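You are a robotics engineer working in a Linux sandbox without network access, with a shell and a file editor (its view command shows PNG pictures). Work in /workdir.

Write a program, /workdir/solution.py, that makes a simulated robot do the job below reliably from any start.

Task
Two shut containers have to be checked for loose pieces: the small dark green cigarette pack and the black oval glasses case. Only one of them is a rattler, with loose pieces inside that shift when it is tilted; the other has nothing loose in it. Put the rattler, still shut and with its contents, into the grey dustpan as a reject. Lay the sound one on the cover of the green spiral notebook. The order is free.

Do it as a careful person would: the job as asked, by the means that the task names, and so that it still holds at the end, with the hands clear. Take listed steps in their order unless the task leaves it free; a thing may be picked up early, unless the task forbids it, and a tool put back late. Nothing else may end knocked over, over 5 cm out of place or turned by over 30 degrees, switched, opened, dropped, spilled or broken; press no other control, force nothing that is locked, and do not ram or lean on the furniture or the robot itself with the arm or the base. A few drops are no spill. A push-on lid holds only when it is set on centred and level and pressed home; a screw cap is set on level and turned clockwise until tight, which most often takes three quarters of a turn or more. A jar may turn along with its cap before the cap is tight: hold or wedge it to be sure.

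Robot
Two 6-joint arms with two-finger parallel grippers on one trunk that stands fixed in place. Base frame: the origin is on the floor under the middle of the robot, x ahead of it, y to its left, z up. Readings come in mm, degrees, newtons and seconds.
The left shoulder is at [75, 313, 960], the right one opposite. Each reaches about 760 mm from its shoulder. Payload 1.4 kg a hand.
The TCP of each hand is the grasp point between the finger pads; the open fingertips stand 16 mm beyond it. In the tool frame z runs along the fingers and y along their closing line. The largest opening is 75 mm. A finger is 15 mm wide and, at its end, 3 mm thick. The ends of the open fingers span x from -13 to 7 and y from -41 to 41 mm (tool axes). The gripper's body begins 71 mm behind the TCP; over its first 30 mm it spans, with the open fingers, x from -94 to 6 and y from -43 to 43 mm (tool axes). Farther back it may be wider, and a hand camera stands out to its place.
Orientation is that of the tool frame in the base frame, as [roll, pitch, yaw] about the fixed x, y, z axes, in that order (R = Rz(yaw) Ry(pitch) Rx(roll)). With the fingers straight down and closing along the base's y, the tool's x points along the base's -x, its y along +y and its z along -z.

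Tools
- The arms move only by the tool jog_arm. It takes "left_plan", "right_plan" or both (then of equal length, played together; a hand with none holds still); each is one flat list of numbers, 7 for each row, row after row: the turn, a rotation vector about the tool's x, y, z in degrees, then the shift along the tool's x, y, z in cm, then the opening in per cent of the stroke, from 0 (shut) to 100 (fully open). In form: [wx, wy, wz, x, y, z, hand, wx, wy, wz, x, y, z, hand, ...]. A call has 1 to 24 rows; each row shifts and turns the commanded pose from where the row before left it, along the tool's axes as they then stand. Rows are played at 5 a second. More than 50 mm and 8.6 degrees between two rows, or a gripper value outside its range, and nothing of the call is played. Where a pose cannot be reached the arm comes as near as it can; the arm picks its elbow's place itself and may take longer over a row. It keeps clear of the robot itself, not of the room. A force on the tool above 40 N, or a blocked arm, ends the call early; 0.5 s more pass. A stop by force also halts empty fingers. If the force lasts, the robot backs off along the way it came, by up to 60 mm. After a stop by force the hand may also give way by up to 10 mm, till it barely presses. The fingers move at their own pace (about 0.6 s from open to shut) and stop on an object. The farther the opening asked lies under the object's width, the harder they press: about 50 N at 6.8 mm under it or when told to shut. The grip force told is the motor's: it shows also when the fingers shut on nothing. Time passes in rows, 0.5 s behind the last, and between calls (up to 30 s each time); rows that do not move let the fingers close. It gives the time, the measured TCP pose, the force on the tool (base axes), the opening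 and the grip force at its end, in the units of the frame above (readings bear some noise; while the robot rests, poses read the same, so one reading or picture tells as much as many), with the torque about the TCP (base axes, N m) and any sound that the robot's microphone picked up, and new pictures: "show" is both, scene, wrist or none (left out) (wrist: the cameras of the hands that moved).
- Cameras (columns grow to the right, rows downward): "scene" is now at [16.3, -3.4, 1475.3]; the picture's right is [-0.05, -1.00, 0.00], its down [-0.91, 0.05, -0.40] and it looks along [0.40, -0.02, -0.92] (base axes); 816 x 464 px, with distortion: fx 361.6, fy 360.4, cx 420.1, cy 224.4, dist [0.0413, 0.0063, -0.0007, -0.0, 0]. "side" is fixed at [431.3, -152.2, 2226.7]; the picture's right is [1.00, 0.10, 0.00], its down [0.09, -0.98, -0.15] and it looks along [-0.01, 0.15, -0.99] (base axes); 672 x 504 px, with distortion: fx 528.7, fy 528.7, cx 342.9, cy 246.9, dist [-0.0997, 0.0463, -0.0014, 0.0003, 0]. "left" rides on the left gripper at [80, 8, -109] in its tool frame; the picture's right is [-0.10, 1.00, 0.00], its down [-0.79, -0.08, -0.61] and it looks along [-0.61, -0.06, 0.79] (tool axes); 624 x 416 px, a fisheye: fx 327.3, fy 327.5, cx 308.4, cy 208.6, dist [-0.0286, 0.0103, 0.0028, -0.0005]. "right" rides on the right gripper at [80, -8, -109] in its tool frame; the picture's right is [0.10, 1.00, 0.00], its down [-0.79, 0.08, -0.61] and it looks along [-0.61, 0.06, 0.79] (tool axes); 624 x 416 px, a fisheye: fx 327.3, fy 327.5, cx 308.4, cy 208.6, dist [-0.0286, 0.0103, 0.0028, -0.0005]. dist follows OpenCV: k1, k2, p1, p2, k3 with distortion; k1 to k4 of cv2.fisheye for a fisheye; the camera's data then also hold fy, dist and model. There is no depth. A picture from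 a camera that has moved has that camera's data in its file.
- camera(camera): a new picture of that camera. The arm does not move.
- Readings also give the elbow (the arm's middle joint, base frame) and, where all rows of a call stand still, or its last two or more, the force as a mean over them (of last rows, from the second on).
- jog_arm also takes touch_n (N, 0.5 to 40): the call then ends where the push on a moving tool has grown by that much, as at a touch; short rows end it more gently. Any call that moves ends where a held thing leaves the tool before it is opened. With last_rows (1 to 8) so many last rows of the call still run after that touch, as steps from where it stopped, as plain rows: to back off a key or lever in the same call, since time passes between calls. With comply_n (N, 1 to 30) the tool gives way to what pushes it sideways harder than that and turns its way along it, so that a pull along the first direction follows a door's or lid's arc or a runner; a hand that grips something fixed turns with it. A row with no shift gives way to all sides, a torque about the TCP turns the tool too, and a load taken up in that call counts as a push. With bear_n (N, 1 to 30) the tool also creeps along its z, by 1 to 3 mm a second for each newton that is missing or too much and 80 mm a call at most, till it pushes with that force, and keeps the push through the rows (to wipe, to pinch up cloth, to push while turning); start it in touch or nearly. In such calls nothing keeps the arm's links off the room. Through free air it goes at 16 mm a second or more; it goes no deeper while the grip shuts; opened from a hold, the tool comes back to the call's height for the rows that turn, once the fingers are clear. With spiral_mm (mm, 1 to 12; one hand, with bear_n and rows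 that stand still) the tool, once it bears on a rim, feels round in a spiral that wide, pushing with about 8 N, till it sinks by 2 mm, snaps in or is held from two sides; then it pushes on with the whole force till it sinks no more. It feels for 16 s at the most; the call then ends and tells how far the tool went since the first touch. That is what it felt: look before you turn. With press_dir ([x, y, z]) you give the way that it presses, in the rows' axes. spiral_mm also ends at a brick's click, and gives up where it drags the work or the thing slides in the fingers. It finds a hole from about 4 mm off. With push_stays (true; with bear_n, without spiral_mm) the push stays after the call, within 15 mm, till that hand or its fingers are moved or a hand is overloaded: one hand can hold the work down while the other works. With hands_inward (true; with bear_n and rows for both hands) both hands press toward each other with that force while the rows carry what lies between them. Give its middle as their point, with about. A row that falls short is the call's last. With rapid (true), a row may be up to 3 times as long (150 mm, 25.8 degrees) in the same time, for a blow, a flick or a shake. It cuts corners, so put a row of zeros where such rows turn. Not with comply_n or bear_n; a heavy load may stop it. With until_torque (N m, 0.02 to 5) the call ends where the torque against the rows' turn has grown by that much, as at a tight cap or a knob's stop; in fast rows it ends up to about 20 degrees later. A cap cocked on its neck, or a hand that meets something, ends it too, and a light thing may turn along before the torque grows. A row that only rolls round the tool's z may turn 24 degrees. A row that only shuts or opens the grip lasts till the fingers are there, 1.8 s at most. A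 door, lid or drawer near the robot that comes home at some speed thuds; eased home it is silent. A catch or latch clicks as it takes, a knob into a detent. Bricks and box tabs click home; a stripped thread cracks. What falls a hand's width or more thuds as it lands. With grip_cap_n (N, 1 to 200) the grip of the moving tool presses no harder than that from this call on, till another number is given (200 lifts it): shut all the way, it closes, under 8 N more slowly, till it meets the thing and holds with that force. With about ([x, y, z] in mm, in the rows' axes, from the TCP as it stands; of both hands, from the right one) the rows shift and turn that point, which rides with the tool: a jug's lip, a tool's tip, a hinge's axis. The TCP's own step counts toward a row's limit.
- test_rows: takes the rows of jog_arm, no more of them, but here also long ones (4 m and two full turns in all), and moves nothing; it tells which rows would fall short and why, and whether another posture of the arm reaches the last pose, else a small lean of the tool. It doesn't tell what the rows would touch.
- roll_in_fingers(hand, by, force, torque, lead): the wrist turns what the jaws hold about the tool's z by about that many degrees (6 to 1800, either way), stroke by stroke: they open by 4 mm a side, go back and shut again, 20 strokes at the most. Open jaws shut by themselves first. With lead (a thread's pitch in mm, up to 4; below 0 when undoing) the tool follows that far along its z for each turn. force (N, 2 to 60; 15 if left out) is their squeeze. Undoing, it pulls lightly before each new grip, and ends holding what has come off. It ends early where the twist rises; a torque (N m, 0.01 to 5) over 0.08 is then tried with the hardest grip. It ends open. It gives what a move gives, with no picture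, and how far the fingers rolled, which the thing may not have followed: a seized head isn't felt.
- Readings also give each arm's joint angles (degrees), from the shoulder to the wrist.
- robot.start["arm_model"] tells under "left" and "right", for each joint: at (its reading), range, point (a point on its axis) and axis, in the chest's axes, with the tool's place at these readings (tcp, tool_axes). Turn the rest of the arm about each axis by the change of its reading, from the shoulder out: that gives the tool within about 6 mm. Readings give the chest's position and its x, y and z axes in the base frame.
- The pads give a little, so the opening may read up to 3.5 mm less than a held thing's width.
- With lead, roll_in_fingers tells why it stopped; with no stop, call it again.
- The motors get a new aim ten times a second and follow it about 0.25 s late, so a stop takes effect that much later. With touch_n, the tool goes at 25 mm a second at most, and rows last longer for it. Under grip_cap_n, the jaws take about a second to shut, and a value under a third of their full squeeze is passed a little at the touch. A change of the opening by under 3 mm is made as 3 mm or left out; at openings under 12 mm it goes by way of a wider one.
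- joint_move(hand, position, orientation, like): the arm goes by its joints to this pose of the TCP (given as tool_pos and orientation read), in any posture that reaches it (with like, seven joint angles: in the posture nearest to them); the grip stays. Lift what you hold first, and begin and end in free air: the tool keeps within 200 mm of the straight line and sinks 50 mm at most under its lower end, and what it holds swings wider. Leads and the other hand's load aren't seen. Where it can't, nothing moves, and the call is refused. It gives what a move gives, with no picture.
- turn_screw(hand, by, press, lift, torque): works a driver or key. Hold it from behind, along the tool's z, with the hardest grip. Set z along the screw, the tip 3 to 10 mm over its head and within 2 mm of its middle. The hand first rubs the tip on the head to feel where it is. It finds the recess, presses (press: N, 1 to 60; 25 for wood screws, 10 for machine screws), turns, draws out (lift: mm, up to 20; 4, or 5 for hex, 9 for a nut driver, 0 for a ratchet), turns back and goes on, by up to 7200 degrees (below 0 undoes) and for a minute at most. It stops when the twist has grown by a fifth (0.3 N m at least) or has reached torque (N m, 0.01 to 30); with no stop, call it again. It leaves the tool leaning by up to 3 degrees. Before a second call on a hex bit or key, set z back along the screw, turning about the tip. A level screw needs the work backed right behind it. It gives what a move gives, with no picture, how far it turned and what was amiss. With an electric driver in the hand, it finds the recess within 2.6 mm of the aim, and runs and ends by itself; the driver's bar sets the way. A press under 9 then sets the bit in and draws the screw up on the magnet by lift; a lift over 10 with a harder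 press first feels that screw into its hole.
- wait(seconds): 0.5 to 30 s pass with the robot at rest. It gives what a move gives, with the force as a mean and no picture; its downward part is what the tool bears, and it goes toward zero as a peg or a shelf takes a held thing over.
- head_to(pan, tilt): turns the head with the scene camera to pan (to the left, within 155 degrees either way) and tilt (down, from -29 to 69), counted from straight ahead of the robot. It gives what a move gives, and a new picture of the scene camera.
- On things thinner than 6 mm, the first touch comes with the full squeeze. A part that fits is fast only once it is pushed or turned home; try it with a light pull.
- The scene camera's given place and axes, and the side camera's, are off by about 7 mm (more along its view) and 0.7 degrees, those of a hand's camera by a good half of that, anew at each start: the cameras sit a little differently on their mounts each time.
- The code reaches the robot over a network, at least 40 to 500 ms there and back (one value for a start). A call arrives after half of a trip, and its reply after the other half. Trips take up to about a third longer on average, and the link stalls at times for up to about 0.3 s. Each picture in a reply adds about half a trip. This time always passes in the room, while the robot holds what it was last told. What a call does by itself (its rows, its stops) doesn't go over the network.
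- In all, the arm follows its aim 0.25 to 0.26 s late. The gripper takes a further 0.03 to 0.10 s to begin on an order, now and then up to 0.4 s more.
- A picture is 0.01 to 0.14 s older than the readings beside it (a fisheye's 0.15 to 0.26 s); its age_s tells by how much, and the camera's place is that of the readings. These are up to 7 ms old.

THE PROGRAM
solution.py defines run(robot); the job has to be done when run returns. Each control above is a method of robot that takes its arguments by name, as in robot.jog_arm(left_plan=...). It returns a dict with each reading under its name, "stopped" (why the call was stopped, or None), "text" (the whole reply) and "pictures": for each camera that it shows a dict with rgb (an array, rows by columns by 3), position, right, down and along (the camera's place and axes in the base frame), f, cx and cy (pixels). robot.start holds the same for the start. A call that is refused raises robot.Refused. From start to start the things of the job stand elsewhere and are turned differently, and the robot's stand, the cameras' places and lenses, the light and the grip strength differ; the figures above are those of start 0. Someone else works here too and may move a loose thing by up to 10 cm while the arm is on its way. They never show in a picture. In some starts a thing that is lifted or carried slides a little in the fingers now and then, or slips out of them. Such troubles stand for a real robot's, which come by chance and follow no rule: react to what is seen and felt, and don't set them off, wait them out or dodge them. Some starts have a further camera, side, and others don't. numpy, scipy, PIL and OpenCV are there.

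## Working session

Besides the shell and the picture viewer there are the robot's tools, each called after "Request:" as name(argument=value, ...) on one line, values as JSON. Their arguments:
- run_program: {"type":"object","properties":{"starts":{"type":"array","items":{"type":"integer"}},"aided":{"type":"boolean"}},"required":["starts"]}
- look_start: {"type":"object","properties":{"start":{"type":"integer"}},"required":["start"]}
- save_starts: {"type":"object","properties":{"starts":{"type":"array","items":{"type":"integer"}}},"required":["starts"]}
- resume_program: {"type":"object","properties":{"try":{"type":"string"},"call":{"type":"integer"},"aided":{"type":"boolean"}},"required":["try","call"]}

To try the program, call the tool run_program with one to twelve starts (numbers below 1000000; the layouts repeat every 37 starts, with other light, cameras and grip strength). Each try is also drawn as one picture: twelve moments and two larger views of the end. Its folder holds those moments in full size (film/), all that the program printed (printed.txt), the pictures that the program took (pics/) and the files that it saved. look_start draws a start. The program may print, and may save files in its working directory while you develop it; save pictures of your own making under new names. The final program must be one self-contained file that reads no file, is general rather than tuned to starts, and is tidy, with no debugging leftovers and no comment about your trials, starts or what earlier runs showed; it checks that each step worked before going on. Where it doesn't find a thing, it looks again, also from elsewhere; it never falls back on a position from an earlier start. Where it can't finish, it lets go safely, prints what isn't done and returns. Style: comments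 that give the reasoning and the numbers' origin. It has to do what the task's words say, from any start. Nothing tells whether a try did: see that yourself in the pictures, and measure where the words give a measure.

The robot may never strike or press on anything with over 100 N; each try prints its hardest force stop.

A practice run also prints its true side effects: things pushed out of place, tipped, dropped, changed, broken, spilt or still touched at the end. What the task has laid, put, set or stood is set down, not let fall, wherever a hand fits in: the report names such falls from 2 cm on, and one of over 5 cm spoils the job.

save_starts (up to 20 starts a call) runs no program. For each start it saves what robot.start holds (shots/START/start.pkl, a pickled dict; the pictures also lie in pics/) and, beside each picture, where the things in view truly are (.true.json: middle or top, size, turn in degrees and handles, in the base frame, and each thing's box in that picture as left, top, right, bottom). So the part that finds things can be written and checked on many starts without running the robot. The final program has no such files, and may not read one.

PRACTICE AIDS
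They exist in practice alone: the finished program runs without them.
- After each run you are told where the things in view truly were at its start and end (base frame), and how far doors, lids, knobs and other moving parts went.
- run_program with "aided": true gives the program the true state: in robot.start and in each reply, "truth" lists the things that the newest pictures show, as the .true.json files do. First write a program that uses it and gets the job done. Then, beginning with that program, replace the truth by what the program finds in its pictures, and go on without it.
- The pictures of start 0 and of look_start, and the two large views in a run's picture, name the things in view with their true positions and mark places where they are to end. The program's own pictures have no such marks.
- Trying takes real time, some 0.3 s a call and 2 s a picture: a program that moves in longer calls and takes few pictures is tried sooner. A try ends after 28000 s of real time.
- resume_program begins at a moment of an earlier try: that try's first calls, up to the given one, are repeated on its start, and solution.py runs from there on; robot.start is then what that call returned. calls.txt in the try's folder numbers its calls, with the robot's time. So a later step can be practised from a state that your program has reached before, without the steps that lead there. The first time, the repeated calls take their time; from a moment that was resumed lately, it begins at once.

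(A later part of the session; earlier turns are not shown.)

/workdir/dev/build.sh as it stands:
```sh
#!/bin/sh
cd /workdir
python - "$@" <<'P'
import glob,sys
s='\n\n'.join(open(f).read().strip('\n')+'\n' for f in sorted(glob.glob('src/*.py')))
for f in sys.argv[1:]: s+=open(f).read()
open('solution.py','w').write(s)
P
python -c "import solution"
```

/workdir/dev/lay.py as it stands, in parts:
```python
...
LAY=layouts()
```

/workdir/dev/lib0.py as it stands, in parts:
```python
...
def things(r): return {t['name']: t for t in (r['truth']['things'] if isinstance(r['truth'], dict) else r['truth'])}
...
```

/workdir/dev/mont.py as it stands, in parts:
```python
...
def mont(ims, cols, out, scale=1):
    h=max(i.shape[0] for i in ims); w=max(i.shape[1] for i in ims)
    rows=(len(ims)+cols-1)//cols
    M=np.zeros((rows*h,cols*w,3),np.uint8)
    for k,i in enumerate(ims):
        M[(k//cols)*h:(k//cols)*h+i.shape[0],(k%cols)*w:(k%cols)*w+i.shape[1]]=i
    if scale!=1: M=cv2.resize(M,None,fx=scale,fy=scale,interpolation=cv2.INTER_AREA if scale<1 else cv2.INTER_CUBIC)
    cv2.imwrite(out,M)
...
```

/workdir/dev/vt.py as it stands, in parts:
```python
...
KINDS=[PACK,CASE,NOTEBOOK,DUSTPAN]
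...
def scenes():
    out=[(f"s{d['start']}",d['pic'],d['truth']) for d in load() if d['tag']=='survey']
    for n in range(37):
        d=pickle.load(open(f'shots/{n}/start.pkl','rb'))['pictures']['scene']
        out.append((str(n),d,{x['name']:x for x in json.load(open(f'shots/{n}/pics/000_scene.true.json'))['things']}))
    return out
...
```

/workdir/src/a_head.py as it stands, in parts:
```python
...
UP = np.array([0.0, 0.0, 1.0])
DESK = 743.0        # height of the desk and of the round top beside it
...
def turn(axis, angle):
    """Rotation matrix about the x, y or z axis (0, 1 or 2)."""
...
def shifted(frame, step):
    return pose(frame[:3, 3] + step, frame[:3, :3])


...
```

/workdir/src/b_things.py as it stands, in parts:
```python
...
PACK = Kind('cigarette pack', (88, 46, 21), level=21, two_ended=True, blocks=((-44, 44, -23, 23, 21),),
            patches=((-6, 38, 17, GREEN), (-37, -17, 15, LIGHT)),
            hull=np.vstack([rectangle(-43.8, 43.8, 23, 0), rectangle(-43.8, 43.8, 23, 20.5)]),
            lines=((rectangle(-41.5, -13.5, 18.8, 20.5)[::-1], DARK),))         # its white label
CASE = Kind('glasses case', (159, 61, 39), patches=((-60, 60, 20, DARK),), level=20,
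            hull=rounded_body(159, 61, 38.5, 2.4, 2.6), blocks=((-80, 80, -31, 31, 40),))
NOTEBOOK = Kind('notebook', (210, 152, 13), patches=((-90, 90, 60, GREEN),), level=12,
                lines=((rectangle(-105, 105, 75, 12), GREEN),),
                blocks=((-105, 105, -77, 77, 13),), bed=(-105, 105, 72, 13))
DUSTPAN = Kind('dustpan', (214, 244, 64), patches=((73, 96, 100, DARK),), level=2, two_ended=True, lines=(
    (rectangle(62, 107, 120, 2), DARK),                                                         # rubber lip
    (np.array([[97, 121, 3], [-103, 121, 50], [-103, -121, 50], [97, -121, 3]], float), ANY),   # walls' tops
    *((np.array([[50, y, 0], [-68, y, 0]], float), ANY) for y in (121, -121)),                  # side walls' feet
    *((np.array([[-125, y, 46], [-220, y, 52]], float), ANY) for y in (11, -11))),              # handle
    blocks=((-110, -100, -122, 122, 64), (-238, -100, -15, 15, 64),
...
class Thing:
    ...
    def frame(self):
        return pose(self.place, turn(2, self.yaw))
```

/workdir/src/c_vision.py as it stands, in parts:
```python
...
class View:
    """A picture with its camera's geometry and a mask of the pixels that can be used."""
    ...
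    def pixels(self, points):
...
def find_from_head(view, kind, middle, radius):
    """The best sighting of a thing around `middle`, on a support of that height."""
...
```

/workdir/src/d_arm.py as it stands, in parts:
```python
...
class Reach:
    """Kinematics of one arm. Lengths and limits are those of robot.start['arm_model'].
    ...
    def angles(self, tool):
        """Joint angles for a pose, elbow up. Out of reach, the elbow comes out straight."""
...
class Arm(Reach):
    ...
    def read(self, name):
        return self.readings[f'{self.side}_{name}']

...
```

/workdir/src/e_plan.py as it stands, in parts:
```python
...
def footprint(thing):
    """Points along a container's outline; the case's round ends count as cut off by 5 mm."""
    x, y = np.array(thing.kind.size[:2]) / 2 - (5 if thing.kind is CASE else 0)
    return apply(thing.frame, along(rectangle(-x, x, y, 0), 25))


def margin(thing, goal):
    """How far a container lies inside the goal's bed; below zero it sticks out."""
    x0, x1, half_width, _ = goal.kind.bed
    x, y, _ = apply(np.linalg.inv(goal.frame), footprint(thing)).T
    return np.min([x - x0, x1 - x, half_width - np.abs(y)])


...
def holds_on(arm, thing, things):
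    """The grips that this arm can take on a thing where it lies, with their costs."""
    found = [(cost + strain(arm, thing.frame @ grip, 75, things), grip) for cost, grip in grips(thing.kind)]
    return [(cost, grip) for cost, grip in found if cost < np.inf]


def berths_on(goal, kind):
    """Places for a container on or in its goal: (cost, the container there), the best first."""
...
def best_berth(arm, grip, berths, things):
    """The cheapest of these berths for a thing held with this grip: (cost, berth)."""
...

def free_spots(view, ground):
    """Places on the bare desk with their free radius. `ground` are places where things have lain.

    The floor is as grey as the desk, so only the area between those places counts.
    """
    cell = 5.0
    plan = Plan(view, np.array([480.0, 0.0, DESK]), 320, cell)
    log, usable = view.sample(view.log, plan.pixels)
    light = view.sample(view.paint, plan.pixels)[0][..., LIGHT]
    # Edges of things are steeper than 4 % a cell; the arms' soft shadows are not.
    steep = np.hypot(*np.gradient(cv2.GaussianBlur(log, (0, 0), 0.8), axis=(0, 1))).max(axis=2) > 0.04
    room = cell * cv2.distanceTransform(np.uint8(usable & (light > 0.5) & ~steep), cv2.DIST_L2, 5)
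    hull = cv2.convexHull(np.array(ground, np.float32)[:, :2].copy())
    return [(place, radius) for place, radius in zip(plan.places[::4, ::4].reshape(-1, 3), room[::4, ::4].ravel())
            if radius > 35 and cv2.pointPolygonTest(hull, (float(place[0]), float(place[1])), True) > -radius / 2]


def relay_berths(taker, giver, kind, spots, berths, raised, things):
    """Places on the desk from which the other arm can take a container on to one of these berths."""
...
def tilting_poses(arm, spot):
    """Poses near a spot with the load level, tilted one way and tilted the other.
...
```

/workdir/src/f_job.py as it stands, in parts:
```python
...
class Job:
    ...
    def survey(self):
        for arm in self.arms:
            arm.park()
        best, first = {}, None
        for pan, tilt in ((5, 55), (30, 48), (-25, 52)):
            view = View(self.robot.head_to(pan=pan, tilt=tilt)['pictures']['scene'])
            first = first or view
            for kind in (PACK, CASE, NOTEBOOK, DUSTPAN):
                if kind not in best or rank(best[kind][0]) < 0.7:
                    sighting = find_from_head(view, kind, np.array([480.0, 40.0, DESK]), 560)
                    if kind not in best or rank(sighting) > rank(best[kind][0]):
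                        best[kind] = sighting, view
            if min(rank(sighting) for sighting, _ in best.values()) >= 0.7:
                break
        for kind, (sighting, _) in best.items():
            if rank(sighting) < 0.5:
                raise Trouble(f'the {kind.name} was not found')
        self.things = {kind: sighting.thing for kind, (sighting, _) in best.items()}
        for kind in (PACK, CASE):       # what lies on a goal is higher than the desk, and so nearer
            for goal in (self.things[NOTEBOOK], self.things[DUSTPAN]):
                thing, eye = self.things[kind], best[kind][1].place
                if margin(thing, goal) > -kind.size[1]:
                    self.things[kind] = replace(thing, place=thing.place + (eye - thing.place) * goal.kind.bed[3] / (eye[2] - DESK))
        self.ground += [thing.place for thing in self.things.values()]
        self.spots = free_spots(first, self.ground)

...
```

```bash
cd /workdir && cat dev/t9.py dev/lay.py dev/fake.py dev/vt.py dev/pics.py dev/mont.py; ls runs | tail -30
```

```text
exec(open('dev/lay.py').read()); exec(open('src/e_plan.py').read())
np.set_printoptions(precision=0,suppress=True,linewidth=200)
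L,R=Reach('left'),Reach('right')
def gd(g): return 'lean%.0f s%.0f'%(np.degrees(np.arccos(-g[2,2])),np.hypot(g[0,3],g[1,3]))
for n,t in LAY.items():
    t0=time.time(); out=[]
    oth=lambda *k:[v for kk,v in t.items() if kk not in k]
    B=berths_on(t[NOTEBOOK],CASE); best=(np.inf,)
    for c,g in holds_on(L,t[CASE],oth(CASE)):
        c2,b=best_berth(L,g,B,oth(CASE,NOTEBOOK))
        if c+c2<best[0]: best=(c+c2,g,b)
    out.append('case c%.1f %s m%.0f'%(best[0],gd(best[1]),margin(best[2],t[NOTEBOOK])))
    L.grip,L.load=best[1],CASE; p=tilting_place(L,t[CASE],best[2])
    out.append('tilt %s r%.0f h%.0f'%(p[0][:2],apart(p[0],L.root),np.degrees(wrap(p[1]-t[CASE].yaw))) if p else 'NO TILT')
    if n==16:
        B=berths_on(t[DUSTPAN],PACK); print(t[DUSTPAN].place,np.degrees(t[DUSTPAN].yaw))
        c=min([(c+best_berth(R,g,B,oth(PACK))[0],gd(g),best_berth(R,g,B,oth(PACK))[1]) for c,g in grips(PACK)],key=lambda x:x[0]); print(c[:2],c[2] and margin(c[2],t[DUSTPAN]))
    print(n,' | '.join(out),'%.1fs'%(time.time()-t0))
exec(open('dev/vt.py').read()); exec(open('src/d_arm.py').read())
def layouts():
    out={}
    for n in range(37):
        t={}
        for f in glob.glob(f'shots/{n}/pics/*.true.json')+glob.glob(f'shots/{n+37}/pics/*.true.json'):
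            for x in json.load(open(f))['things']: t[x['name']]=x
        out[n]={k:true_thing(k,t[k.name]) for k in KINDS if k.name in t}
    return out
LAY=layouts()
# kinematic stand-in for the robot: only checks that a program's rows are legal
import sys,pickle,json,glob; sys.path.insert(0,'dev')
import numpy as np
from scipy.spatial.transform import Rotation as Rot
class Fake:
    def __init__(s,n):
        s.start=pickle.load(open(f'shots/{n}/start.pkl','rb')); t={}
        for f in glob.glob(f'shots/{n}/pics/*.true.json'):
            for x in json.load(open(f))['things']: t[x['name']]=x
        s.start['truth']=list(t.values()); s.rows=0
    def jog_arm(s,left_plan=None,right_plan=None,rapid=False,**k):
        for p in (left_plan,right_plan):
            if p:
                a=np.array(p).reshape(-1,7); f=3 if rapid else 1; s.rows+=len(a)+2.5
                assert len(a)<=24 and np.linalg.norm(a[:,:3],axis=1).max()<=8.6*f and np.linalg.norm(a[:,3:6],axis=1).max()<=5*f
        return s.start
    def head_to(s,**k): return s.start
if __name__=='__main__':
    import runpy,os
    m=runpy.run_path('solution.py')
    for n in range(37):
        r=Fake(n)
        try: m['run'](r); print(n,round(r.rows/5),end='; ')
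        except Exception as e: print(n,repr(e)[:80])
    for f in('log.pkl','trace.txt'):
        if os.path.exists(f): os.remove(f)
import sys,pickle,json,glob,time; sys.path.insert(0,'dev')
exec(''.join(open(f).read() for f in sorted(glob.glob('src/[a-c]_*.py'))))
from data import load; from mont import mont
KINDS=[PACK,CASE,NOTEBOOK,DUSTPAN]
def true_thing(kind,t):
    yaw=rad(t['yaw']+(90 if kind in(PACK,NOTEBOOK) else 0)); p=np.array([*t['centre'][:2],t['foot_top_z'][0]])
    if kind is CASE and abs(p[2]-DESK)<3: p[2]=DESK
    return Thing(kind,p+turn(2,yaw)[:,0]*{PACK:6,DUSTPAN:64.5}.get(kind,0),yaw)
def draw(im,view,s,pivot=None,col=(0,255,255),k=1,off=(0,0)):
    F=s.thing.frame if pivot is None else pose(pivot-s.tilt.T@pivot,s.tilt.T)@s.thing.frame
    a,b,_=edges_of(s.thing.kind,apply(np.linalg.inv(F),view.place),80)
    for u in (view.pixels(apply(F,a))-off+.5)*k: cv2.circle(im,(int(u[0]),int(u[1])),1,col,-1)
def err(a,b):
    dy=wrap(a.yaw-b.yaw) if a.kind.two_ended else wrap(2*(a.yaw-b.yaw))/2
    return np.r_[a.place-b.place,np.degrees(dy)]
def scenes():
    out=[(f"s{d['start']}",d['pic'],d['truth']) for d in load() if d['tag']=='survey']
    for n in range(37):
        d=pickle.load(open(f'shots/{n}/start.pkl','rb'))['pictures']['scene']
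        out.append((str(n),d,{x['name']:x for x in json.load(open(f'shots/{n}/pics/000_scene.true.json'))['things']}))
    return out
def tool_of(r,side): return pose(r[side+'_tool_pos'],Rotation.from_euler('xyz',r[side+'_orientation'],degrees=True).as_matrix())
def wrist_views(tags,D=None):
    D=D or load(); M={}; out=[]
    for d in D:
        if d['cam']!='scene' and d['r'][d['cam']+'_width']>73:
            m,q=fit_mount(View(d['pic']),tool_of(d['r'],d['cam'])); key=d['start'],d['cam']
            M.setdefault(key,[]).append((q,m))
    for d in D:
        if d['cam']!='scene' and d['tag'] in tags:
            v=View(d['pic']); T=tool_of(d['r'],d['cam']); v.place=v.place-T[:3,:3]@max(M[d['start'],d['cam']],key=lambda x:x[0])[1]
            hide_hand(v,T,d['r'][d['cam']+'_width']); out.append((d,v,T))
    return out,M
import sys,glob,pickle; sys.path.insert(0,'dev')
from mont import *
run=sorted(glob.glob('runs/*'))[-1] if len(sys.argv)<2 else sys.argv[1]
F=[f for f in sorted(glob.glob(run+'/pics/*.png')) if '000_' not in f]
if len(sys.argv)>2: F=eval('F[%s]'%sys.argv[2])
ims=[]
for f in F:
    im=cv2.resize(cv2.imread(f),(520,330),interpolation=cv2.INTER_AREA); cv2.putText(im,f.split('/')[-1][:-4],(5,320),0,.6,(0,255,255),2); ims.append(im)
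mont(ims,3,'dev/m1.png')
import sys, cv2, numpy as np, pickle
def mont(ims, cols, out, scale=1):
    h=max(i.shape[0] for i in ims); w=max(i.shape[1] for i in ims)
    rows=(len(ims)+cols-1)//cols
    M=np.zeros((rows*h,cols*w,3),np.uint8)
    for k,i in enumerate(ims):
        M[(k//cols)*h:(k//cols)*h+i.shape[0],(k%cols)*w:(k%cols)*w+i.shape[1]]=i
    if scale!=1: M=cv2.resize(M,None,fx=scale,fy=scale,interpolation=cv2.INTER_AREA if scale<1 else cv2.INTER_CUBIC)
    cv2.imwrite(out,M)
if __name__=='__main__':
    cam=sys.argv[1]; a,b=int(sys.argv[2]),int(sys.argv[3])
    ims=[]
    for s in range(a,b):
        d=pickle.load(open(f'shots/{s}/start.pkl','rb'))
        im=d['pictures'][cam]['rgb'][:,:,::-1].copy()
        cv2.putText(im,str(s),(10,im.shape[0]-10),0,1,(0,255,255),2)
        ims.append(im)
    mont(ims,int(sys.argv[4]),sys.argv[5])
010_start1
011_start16
012_start49
013_start1003
014_start77777
015_start23
016_start12
017_start12
018_start12
019_start12
020_start12
021_start12
022_start12
023_start12
024_start12
025_start1
025_start14
025_start16
025_start19
025_start3
025_start5
025_start8
025_start9
026_start14
026_start9
027_start14
027_start9
028_start6
029_start1
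029_start34
```

```bash
cd /workdir && cat > dev/t9.py <<'E'
exec(open('dev/lay.py').read()); exec(open('src/e_plan.py').read())
np.set_printoptions(precision=0,suppress=True,linewidth=200)
L,R=Reach('left'),Reach('right')
def gd(g): return 'lean%.0f s%.0f'%(np.degrees(np.arccos(-g[2,2])),np.hypot(g[0,3],g[1,3]))
for n,t in LAY.items():
    t0=time.time(); out=[]
    oth=lambda *k:[v for kk,v in t.items() if kk not in k]
    B=berths_on(t[NOTEBOOK],CASE); best=(np.inf,)
    for c,g in holds_on(L,t[CASE],oth(CASE)):
        c2,b=best_berth(L,g,B,oth(CASE,NOTEBOOK))
        if c+c2<best[0]: best=(c+c2,g,b)
    out.append('case c%.1f %s m%.0f'%(best[0],gd(best[1]),margin(best[2],t[NOTEBOOK])))
    L.grip,L.load=best[1],CASE; L.aim=shifted(t[CASE].frame@best[1],80*UP)
    try:
        p=tilting_poses(L,.4*t[CASE].place+.6*best[2].place)
        out+=[str(x[:3,3])+str(np.degrees(L.angles(x))) for x in p]
    except Trouble as e: out.append(str(e))
    if n%3==0: print(n,' | '.join(out),'%.1fs'%(time.time()-t0))
E
python dev/t9.py
```

```text
0 case c17.7 lean35 s20 m-3 | [546. 120. 836.][-23.  41.  87.  20. -13. -19.] | [546. 120. 904.][ -8.  54.  51.  71.  25. -99.] | [596. 120. 922.][-26.  42. 119. -76. -26.   2.] 0.3s
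3 case c3.1 lean28 s0 m30 | [490. 170. 836.][-13.  34.  95.  31.  20.  43.] | [490. 170. 887.][-33.  43.  78.  61. -32.  86.] | [490. 170. 907.][  4.  35. 124. -58.  79.  10.] 0.3s
6 case c4.2 lean35 s0 m30 | [513. 182. 836.][-20.  35.  95.  26. -26. -45.] | [513. 182. 887.][ -1.  45.  72.  63.  25. -91.] | [563. 132. 922.][-32.  42. 121. -80. -47.   5.] 0.3s
9 case c1.8 lean0 s0 m30 | [447. 156. 836.][-26.  41.  83.  57.   0.  64.] | [447. 156. 887.][-43.  51.  82.  69. -57.  65.] | [447. 156. 887.][-3. 30. 99. 46. 60. 84.] 0.2s
12 case c2.5 lean20 s0 m30 | [469. 188. 836.][-17.  35.  91.  44. -18. -61.] | [469. 188. 887.][  4.  39.  90.  55.  40. -85.] | [469. 188. 892.][-37.  27. 120.  -7. -77. -50.] 0.2s
15 case c3.8 lean35 s0 m30 | [518. 173. 836.][-12.  33.  99.  18.  18.  28.] | [518. 173. 887.][-29.  47.  68.  65. -25.  91.] | [568. 123. 922.][ -8.  40. 123. -80.  36.  -4.] 0.2s
18 case c6.8 lean40 s20 m30 | [542. 186. 836.][-18.  35.  99.  11. -20. -26.] | [542. 186. 904.][  -2.   43.   69.   62.   19. -108.] | [642. 186. 932.][-16.  47. 113. -80. -15.   3.] 0.3s
21 case c3.8 lean35 s0 m30 | [498. 194. 836.][-19.  31. 101.  23. -26. -44.] | [498. 194. 887.][  1.  41.  77.  62.  25. -89.] | [598. 194. 922.][-22.  42. 120. -78. -37.   4.] 0.3s
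24 case c1.8 lean0 s0 m30 | [394. 198. 836.][-10.  27. 105.  48.  -0. -70.] | [394. 198. 887.][ 11.  36. 110.  52.  58. -69.] | [394. 198. 887.][-37.  14. 123.  30. -59. -75.] 0.2s
27 case c2.5 lean20 s0 m30 | [459. 133. 836.][-21.  38.  87.  48.  19.  68.] | [459. 133. 887.][-41.  46.  77.  66. -39.  75.] | [459. 133. 892.][ -2.  36. 101.  34.  80.  81.] 0.2s
30 case c2.5 lean20 s0 m30 | [487. 178. 836.][-17.  37.  87.  41. -15. -46.] | [487. 178. 887.][  2.  42.  84.  56.  40. -87.] | [487. 178. 892.][-36.  31. 114.  -6. -77. -49.] 0.2s
33 case c3.1 lean28 s0 m30 | [501. 162. 836.][-14.  36.  91.  33.  20.  43.] | [501. 162. 887.][-33.  46.  72.  63. -32.  86.] | [501. 162. 907.][  3.  36. 121. -58.  78.   9.] 0.3s
36 case c2.2 lean10 s0 m30 | [463. 220. 836.][ -9.  36.  89.  51.  -9. -69.] | [463. 220. 887.][ 11.  44.  88.  61.  49. -74.] | [463. 220. 887.][-31.  35.  97.  52. -70. -94.] 0.2s
```

```bash
cd /workdir && cat > dev/t11.py <<'E'
exec(open('dev/lay.py').read()); exec(open('src/e_plan.py').read())
ims=[]
for name,pic,truth in scenes()[:8]:
    v=View(pic); T=[find_from_head(v,k,np.array([480.,40,DESK]),560).thing for k in KINDS]
    S=free_spots(v,[t.place for t in T]); im=pic['rgb'][:,:,::-1].copy()
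    for p,r in S:
        u=v.pixels(p); cv2.circle(im,(int(u[0]),int(u[1])),2,(0,int(min(255,(r-35)*6)),255),-1)
    t=dict(zip(KINDS,T)); t0=time.time()
    B=relay_berths(Reach('right'),Reach('left'),PACK,S,berths_on(t[DUSTPAN],PACK),[t[CASE],t[DUSTPAN]],[t[CASE],t[DUSTPAN],t[NOTEBOOK]])
    print(name,len(S),B and (round(B[0][0],1),B[0][1].place.round()),round(time.time()-t0,1))
    if B: cv2.polylines(im,[np.int32(v.pixels(footprint(B[0][1])))],True,(255,0,0),1)
    ims.append(im[:,80:720])
mont(ims,3,'dev/m1.png')
E
python dev/t11.py
```

```text
s1 25 (np.float64(0.3), array([ 440., -320.,  743.])) 0.4
s3 19 (np.float64(4.1), array([ 420., -220.,  743.])) 0.4
s5 40 (np.float64(0.9), array([360., -60., 743.])) 0.4
s8 74 (np.float64(0.3), array([360., -80., 743.])) 0.5
s9 57 (np.float64(0.3), array([ 460., -280.,  743.])) 0.3
s14 24 (np.float64(0.3), array([ 480., -300.,  743.])) 0.4
s16 42 (np.float64(29.4), array([440., 160., 743.])) 0.8
s19 18 (np.float64(2.7), array([420.,   0., 743.])) 0.4
```

View /workdir/dev/m1.png

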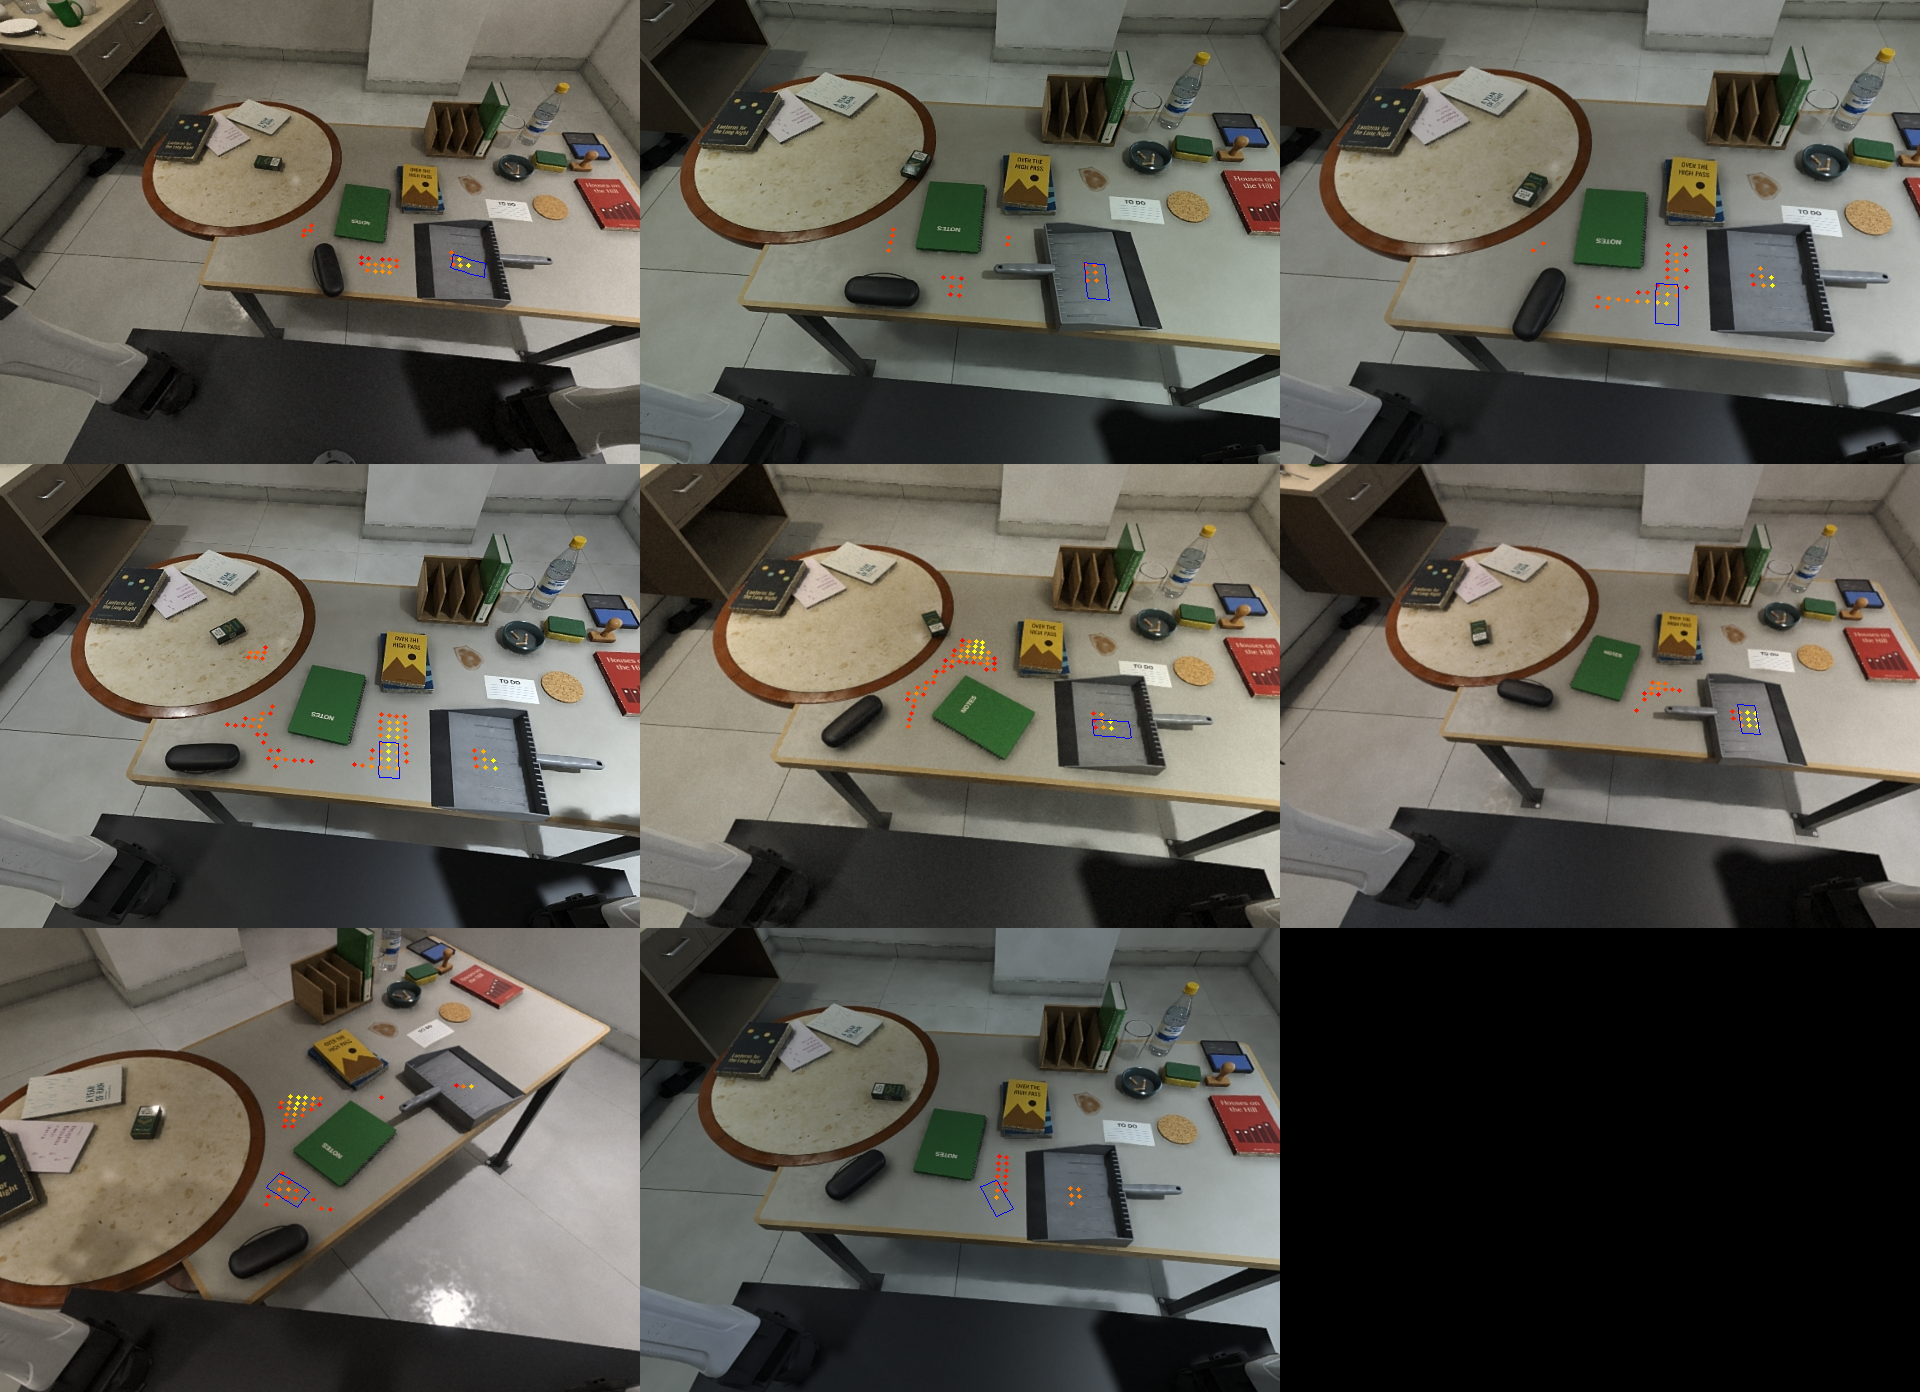

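```bash
cd /workdir && python - <<'E'
import re
s=open('src/e_plan.py').read()
s=s.replace('''def free_spots(view, ground):''','''def free_spots(view, ground, things):''')
s=s.replace('''    room = cell * cv2.distanceTransform(np.uint8(usable & (light > 0.5) & ~steep), cv2.DIST_L2, 5)
''','''    bare = usable & (light > 0.5) & ~steep
    for thing in things:        # the dustpan's floor looks like the desk, too
        bare &= (np.abs((plan.places - thing.place) @ turn(2, thing.yaw))[..., :2] > np.array(thing.kind.size[:2]) / 2).any(axis=2)
    room = cell * cv2.distanceTransform(np.uint8(bare), cv2.DIST_L2, 5)
''')
open('src/e_plan.py','w').write(s)
s=open('src/f_job.py').read()
s=s.replace("free_spots(first, self.ground)","free_spots(first, self.ground, self.things.values())")
open('src/f_job.py','w').write(s)
E
dev/build.sh dev/tail.py
```

```text
(no output)
```

Request:
run_program(starts=[5,19], aided=true)

```text
start 5: the program ran to its end; ended at 285 s after 160 calls; force stops 0; side effects: none; picture: runs/030_start5/film.png
truly, at the start (base frame, mm): cigarette pack middle [613.0, 287.0, 753.0], turned -107.0 degrees; dustpan middle [423.0, -318.0, 775.0], turned 90.0 degrees; glasses case middle [321.0, 196.0, 763.0], turned -15.0 degrees; notebook middle [530.0, 70.0, 749.0], turned 90.0 degrees; cover of the yellow paperback book middle [648.0, -112.0, 775.0], turned to -0.0 degrees (shut 0.0, open 180.0); front half of the yellow paperback book middle [648.0, -112.0, 772.0], turned to -0.0 degrees (shut 0.0, open 180.0); yellow paperback book middle [648.0, -112.0, 765.0], turned -94.0 degrees; cover of the blue paperback book middle [650.0, -115.0, 760.0], turned to -0.0 degrees (shut 0.0, open 180.0); front half of the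 blue paperback book middle [650.0, -115.0, 756.0], turned to -0.0 degrees (shut 0.0, open 180.0)
truly, at the end (base frame, mm): cigarette pack middle [417.0, -262.0, 757.0], turned -104.0 degrees; dustpan middle [423.0, -318.0, 775.0], turned 90.0 degrees; glasses case middle [522.0, 64.0, 776.0], turned -3.0 degrees; notebook middle [530.0, 70.0, 749.0], turned 90.0 degrees
truly, parts that move: cover of the yellow paperback book turns from 0 (shut) to 180 (open) degrees: -0 at the start, -0 to -0 on the way, -0 at the end; front half of the yellow paperback book turns from 0 (shut) to 180 (open) degrees: -0 at the start, -0 to -0 on the way, -0 at the end; cover of the blue paperback book turns from 0 (shut) to 180 (open) degrees: -0 at the start, -0 to -0 on the way, -0 at the end; front half of the blue paperback book turns from 0 (shut) to 180 (open) degrees: -0 at the start, -0 to -0 on the way, -0 at the end; cigarette pack lid turns from 0 (shut) to 150 (open) degrees: -0 at the start, -0 to 0.7 on the way, 0 at the end; cover of the pale pink paperback book turns from 0 (shut) to 180 (open) degrees: -0 at the start, -0 to -0 on the way, -0 at the end; front half of the pale pink paperback book turns from 0 (shut) to 180 (open) degrees: -0 at the start, -0 to -0 on the way, -0 at the end; cover of the white paperback book turns from 0 (shut) to 180 (open) degrees: -0 at the start, -0 to -0 on the way, -0 at the end
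Starting over: the glasses case has been moved.
Starting over: the fingers missed the glasses case.
Tilted the glasses case: nothing was heard or felt.
Starting over: the glasses case did not come to rest at the height of its place.
Starting over: the fingers missed the glasses case.
Starting over: the fingers missed the glasses case.
Starting over: the fingers missed the glasses case.
Starting over: the fingers missed the glasses case.
Starting over: the fingers missed the glasses case.
Tilted the cigarette pack: nothing was heard or felt.
Done.

start 19: the program ran to its end; ended at 162 s after 69 calls; force stops 0; side effects: cigarette pack was dropped, not set down; cigarette pack was let fall 6 cm into its place; picture: runs/030_start19/film.png
truly, at the start (base frame, mm): cigarette pack middle [733.0, 343.0, 753.0], turned 179.0 degrees; dustpan middle [439.0, -239.0, 775.0], turned 91.0 degrees; glasses case middle [444.0, 346.0, 763.0], turned 143.0 degrees; notebook middle [567.0, 128.0, 749.0], turned 84.0 degrees
truly, at the end (base frame, mm): cigarette pack middle [441.0, -192.0, 757.0], turned 53.0 degrees; dustpan middle [439.0, -239.0, 775.0], turned 91.0 degrees; glasses case middle [566.0, 138.0, 776.0], turned 177.0 degrees; notebook middle [567.0, 128.0, 749.0], turned 84.0 degrees
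truly, parts that move: cigarette pack lid turns from 0 (shut) to 150 (open) degrees: -0 at the start, -0 to 0.1 on the way, -0 at the end; cover of the white paperback book turns from 0 (shut) to 180 (open) degrees: -0 at the start, -0 to -0 on the way, -0 at the end; front half of the white paperback book turns from 0 (shut) to 180 (open) degrees: -0 at the start, -0 to -0 on the way, -0 at the end; cover of the pale pink paperback book turns from 0 (shut) to 180 (open) degrees: -0 at the start, -0 to -0 on the way, -0 at the end; front half of the pale pink paperback book turns from 0 (shut) to 180 (open) degrees: -0 at the start, -0 to -0 on the way, -0 at the end; cover of the yellow paperback book turns from 0 (shut) to 180 (open) degrees: -0 at the start, -0 to -0 on the way, -0 at the end; front half of the yellow paperback book turns from 0 (shut) to 180 (open) degrees: -0 at the start, -0 to -0 on the way, -0 at the end; cover of the blue paperback book turns from 0 (shut) to 180 (open) degrees: -0 at the start, -0 to -0 on the way, -0 at the end
Starting over: the left hand does not see the cigarette pack where it was.
Starting over: the left hand does not see the glasses case where it was.
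Tilted the glasses case: nothing was heard or felt.
Tilted the cigarette pack: nothing was heard or felt.
Starting over: left arm: the cigarette pack is no longer in the fingers.
Done.
```

```bash
cd /workdir; cut -c1-170 runs/030_start19/trace.txt
```

```text
== survey
1 l t1.9 n6 at[147 568 1004] err[0 0 0] e88 F[-0 -0 -1] w75.0 g0  
2 r t4.8 n11 at[147 -569 1002] err[-0 -2 -2] e88 F[2 -5 3] w75.0 g0  
   see pack [740 340 743] -90 q0.96 s1.00 [0.0 0.0] TRUE [733 343 753] 179.0 t0
   see case [447 348 743] 144 q0.99 s1.00 [0.0 0.0] TRUE [444 346 763] 143.0 t1
   see notebook [568 131 743] 175 q1.00 s1.00 [0.0 0.0] TRUE [567 128 749] 84.0 t0
   see dustpan [446 -179 743] 91 q0.94 s1.00 [0.0 0.0] TRUE [439 -239 775] 91.0 t0
== pull_in pack [740 340 743] -90
4 l t10.6 n13 at[761 342 836] err[-2 -1 3] e48 F[-9 -1 2] w75.0 g0  
   see pack [737 337 737] -92 q0.62 s0.71 [-1.9 0.1] TRUE [733 343 753] 179.0 t0
5 l t12.0 n2 at[763 342 801] err[2 2 10] e49 F[-1 -0 2] w0.0 g39  
   see pack [739 346 737] -92 q0.79 s1.00 [-2.4 0.5] TRUE [733 343 753] 179.0 t0
6 l t13.9 n5 at[769 345 766] err[9 -1 24] e45 F[-10 -2 4] w0.0 g39  
7 l t15.6 n5 at[741 344 766] err[22 -1 29] e44 F[11 1 0] w0.0 g39  
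8 l t17.4 n5 at[698 342 764] err[23 -2 26] e45 F[-7 -1 3] w0.0 g39  
9 l t19.2 n5 at[675 340 792] err[-3 -3 -12] e40 F[12 2 -2] w0.0 g39  
   see pack [624 372 735] -52 q0.16 s1.00 [-0.1 -0.2] TRUE [650 358 753] 151.0 t0
!! pull_in the left hand does not see the cigarette pack where it was
== recover
10 l t20.9 n4 at[665 339 864] err[-1 -3 -11] e37 F[7 1 -2] w0.0 g39  
== survey
11 l t23.8 n11 at[148 570 1002] err[1 2 -1] e88 F[4 6 3] w74.4 g0  
   see pack [652 356 743] -118 q0.96 s1.00 [0.0 0.0] TRUE [650 358 753] 151.0 t0
   see case [447 348 743] 144 q0.99 s1.00 [0.0 0.0] TRUE [444 346 763] 143.0 t1
   see notebook [568 131 743] 175 q1.00 s1.00 [0.0 0.0] TRUE [567 128 749] 84.0 t0
   see dustpan [445 -179 743] 91 q0.93 s1.00 [0.0 0.0] TRUE [439 -239 775] 91.0 t0
== pull_in pack [649 352 737] -118
13 l t29.2 n12 at[684 355 836] err[-1 -2 3] e43 F[-9 -2 0] w74.4 g0  
   see pack [651 364 740] -121 q0.62 s0.79 [1.4 -1.6] TRUE [650 358 753] 151.0 t0
14 l t30.7 n2 at[689 369 802] err[0 -1 5] e43 F[1 -1 1] w0.0 g42  
   see pack [645 360 743] -120 q0.69 s1.00 [0.5 1.0] TRUE [650 358 753] 151.0 t0
15 l t32.6 n5 at[688 368 772] err[6 2 14] e49 F[-9 -2 4] w0.0 g43  
16 l t34.3 n4 at[669 364 774] err[24 2 23] e58 F[13 3 0] w0.0 g42  
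17 l t35.8 n4 at[632 358 775] err[26 1 24] e77 F[8 1 1] w0.0 g42  
18 l t37.4 n5 at[618 356 805] err[-3 -3 -11] e69 F[-4 -1 -4] w0.0 g42  
   see pack [583 359 742] -122 q0.60 s0.97 [-0.6 0.2] TRUE [587 356 753] 150.0 t0
== survey
19 l t40.4 n10 at[149 571 1001] err[2 4 -2] e87 F[2 6 3] w75.0 g0  
   see pack [588 353 743] -120 q0.91 s1.00 [0.0 0.0] TRUE [587 356 753] 150.0 t0
   see case [447 348 743] 144 q0.99 s1.00 [0.0 0.0] TRUE [444 346 763] 143.0 t1
   see notebook [568 131 743] 175 q1.00 s1.00 [0.0 0.0] TRUE [567 128 749] 84.0 t0
   see dustpan [445 -179 743] 91 q0.93 s1.00 [0.0 0.0] TRUE [439 -239 775] 91.0 t0
== pick_up case [446 356 740] 144
21 l t45.6 n9 at[408 388 867] err[4 2 6] e110 F[-1 0 1] w75.0 g0  
   see case [441 347 742] 140 q0.90 s1.00 [0.9 1.3] TRUE [444 346 763] 143.0 t1
22 l t47.3 n4 at[424 362 820] err[3 3 5] e112 F[-0 0 1] w75.0 g0  
   see case [420 290 743] 149 q0.49 s0.87 [0.2 0.8] TRUE [419 285 763] 143.0 t1
!! pick_up the left hand does not see the glasses case where it was
== recover
23 l t48.8 n3 at[424 362 820] err[3 3 5] e112 F[0 1 1] w75.0 g0  
24 l t50.1 n3 at[418 361 853] err[-2 1 -5] e109 F[-0 -0 -3] w75.0 g0  
== survey
25 l t52.6 n9 at[149 566 999] err[2 -2 -4] e89 F[-0 0 -4] w75.0 g0  
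   see pack [588 353 743] -120 q0.91 s1.00 [0.0 0.0] TRUE [587 356 753] 150.0 t0
   see case [422 285 743] 143 q1.00 s1.00 [0.0 0.0] TRUE [419 285 763] 143.0 t1
   see notebook [567 131 743] 175 q1.00 s1.00 [0.0 0.0] TRUE [567 128 749] 84.0 t0
   see dustpan [445 -179 743] 91 q0.92 s1.00 [0.0 0.0] TRUE [439 -239 775] 91.0 t0
== pick_up case [417 285 742] 143
27 l t58.0 n9 at[376 317 863] err[0 1 -1] e122 F[3 -0 -1] w75.0 g0  
   see case [418 284 744] 139 q0.84 s1.00 [1.0 1.0] TRUE [419 285 763] 143.0 t1
28 l t59.7 n4 at[400 299 827] err[-0 2 3] e122 F[-2 0 1] w75.0 g0  
   see case [418 284 745] 139 q0.73 s0.97 [0.7 0.9] TRUE [419 285 763] 143.0 t1
29 l t61.3 n3 at[409 290 793] err[-2 1 2] e122 F[-4 -0 1] w75.0 g0  
   see case [418 284 746] 139 q0.70 s1.00 [0.6 1.1] TRUE [419 285 763] 143.0 t1
30 l t63.0 n4 at[418 284 768] err[-3 1 1] e121 F[-5 0 2] w75.0 g0  
31 l t65.2 n3 at[420 285 768] err[-1 1 1] e121 F[-2 1 2] w59.7 g25  
32 l t66.9 n5 at[416 284 839] err[-5 1 -8] e115 F[0 0 -4] w59.7 g24  
== signs_of_loose_pieces
33 l t68.6 n4 at[503 194 836] err[-2 2 -0] e84 F[-10 2 -1] w59.7 g24  
35 l t75.0 n25 at[502 193 836] err[-3 1 0] e85 F[-6 1 0] w59.7 g25  
36 l t79.8 n21 at[502 192 836] err[-3 1 -0] e84 F[-5 0 -0] w59.7 g25  
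38 l t86.2 n25 at[502 193 836] err[-4 1 1] e85 F[-6 2 -0] w59.7 g25  
39 l t91.1 n21 at[502 191 836] err[-3 -0 -0] e84 F[-5 1 0] w59.4 g23  
  -> 0.29
== set_down case [563 130 757] 175
40 l t93.8 n8 at[562 130 850] err[-2 -1 1] e55 F[-4 0 -1] w59.4 g23  
42 l t95.6 n4 at[565 130 810] err[-1 -1 4] e59 F[-2 1 0] w59.4 g23  
44 l t96.8 n1 at[564 130 801] err[-1 -2 4] e60 F[0 1 1] w59.4 g23  
45 l t97.7 n1 at[564 131 793] err[-1 -2 5] e60 F[-1 -1 0] w59.4 g24  
46 l t98.6 n1 at[565 131 789] err[1 -2 10] e61 F[9 -4 3] w59.5 g24  
47 l t99.5 n1 at[565 131 788] err[2 -2 18] e62 F[5 -2 7] w59.5 g24  
48 l t100.3 n1 at[565 132 787] err[2 -1 27] e62 F[2 -1 11] w59.5 g23  
49 l t101.5 n1 at[565 130 788] err[1 -3 15] e62 F[-5 3 6] w59.5 g23  
50 l t103.4 n3 at[565 131 789] err[2 -2 17] e62 F[0 -0 1] w75.0 g0  
51 l t105.2 n5 at[560 132 851] err[-3 -0 -11] e52 F[-1 1 -2] w75.0 g0  
== survey
52 l t108.4 n13 at[147 569 1003] err[0 2 -1] e88 F[2 4 2] w75.0 g0  
   see pack [588 353 743] -120 q0.90 s1.00 [0.0 0.0] TRUE [587 356 753] 150.0 t0
   see case [581 140 743] -3 q0.94 s1.00 [0.0 0.0] TRUE [566 138 776] 177.0 t15
   see notebook [567 131 743] 175 q0.93 s1.00 [0.0 0.0] TRUE [567 128 749] 84.0 t0
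   see dustpan [445 -179 743] 91 q0.93 s1.00 [0.0 0.0] TRUE [439 -239 775] 91.0 t0
== pick_up pack [584 352 744] -120
54 l t114.0 n11 at[549 283 851] err[2 -3 4] e76 F[1 -1 1] w75.0 g0  
   see pack [585 347 748] -123 q0.94 s1.00 [-0.3 -0.5] TRUE [587 356 753] 150.0 t0
55 l t115.7 n4 at[562 319 818] err[-2 -2 4] e76 F[-6 1 1] w75.0 g0  
   see pack [582 348 746] -123 q0.94 s1.00 [-0.4 -0.5] TRUE [587 356 753] 150.0 t0
56 l t117.3 n3 at[574 334 790] err[-2 -3 4] e75 F[-6 1 1] w75.0 g0  
   see pack [581 349 746] -123 q0.89 s1.00 [-0.9 -0.1] TRUE [587 356 753] 150.0 t0
57 l t119.1 n4 at[582 348 767] err[-1 -4 4] e74 F[-5 1 2] w75.0 g0  
58 l t122.7 n3 at[585 349 768] err[2 -3 5] e74 F[-0 -0 1] w45.4 g13  
59 l t124.3 n5 at[579 349 832] err[-4 -2 -11] e69 F[2 0 -3] w45.4 g13  
== signs_of_loose_pieces
60 l t127.2 n10 at[483 17 829] err[-1 1 -6] e86 F[3 -2 -2] w45.1 g12  
62 l t134.3 n29 at[483 14 840] err[-1 -2 5] e86 F[-2 2 1] w45.1 g11  
63 l t139.4 n22 at[482 18 839] err[-1 1 4] e87 F[-4 4 0] w45.0 g11  
65 l t146.6 n29 at[482 16 839] err[-1 -0 4] e87 F[-4 3 1] w45.0 g11  
66 l t151.7 n22 at[484 18 838] err[-0 1 4] e87 F[-5 5 1] w45.0 g11  
  -> 0.17
== set_down pack [419 -205 750] 136
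67 l t155.5 n8 at[417 -206 849] err[0 0 0] e36 F[-6 9 -0] w16.3 g0  stopped in row 8 (left hand): the held thing left the tool; the commanded pose is now the measured one
!! set_down left arm: the cigarette pack is no longer in the fingers
== recover
== survey
68 l t160.3 n20 at[148 571 1003] err[1 3 -1] e87 F[1 4 2] w75.0 g0  
   see pack [446 -191 743] 138 q0.78 s1.00 [0.0 0.0] TRUE [441 -192 757] 53.0 t0
   see case [581 140 743] 177 q0.92 s1.00 [0.0 0.0] TRUE [566 138 776] 177.0 t15
   see notebook [567 131 743] 175 q0.93 s1.00 [0.0 0.0] TRUE [567 128 749] 84.0 t0
   see dustpan [445 -179 743] 91 q0.93 s1.00 [0.0 0.0] TRUE [439 -239 775] 91.0 t0
```

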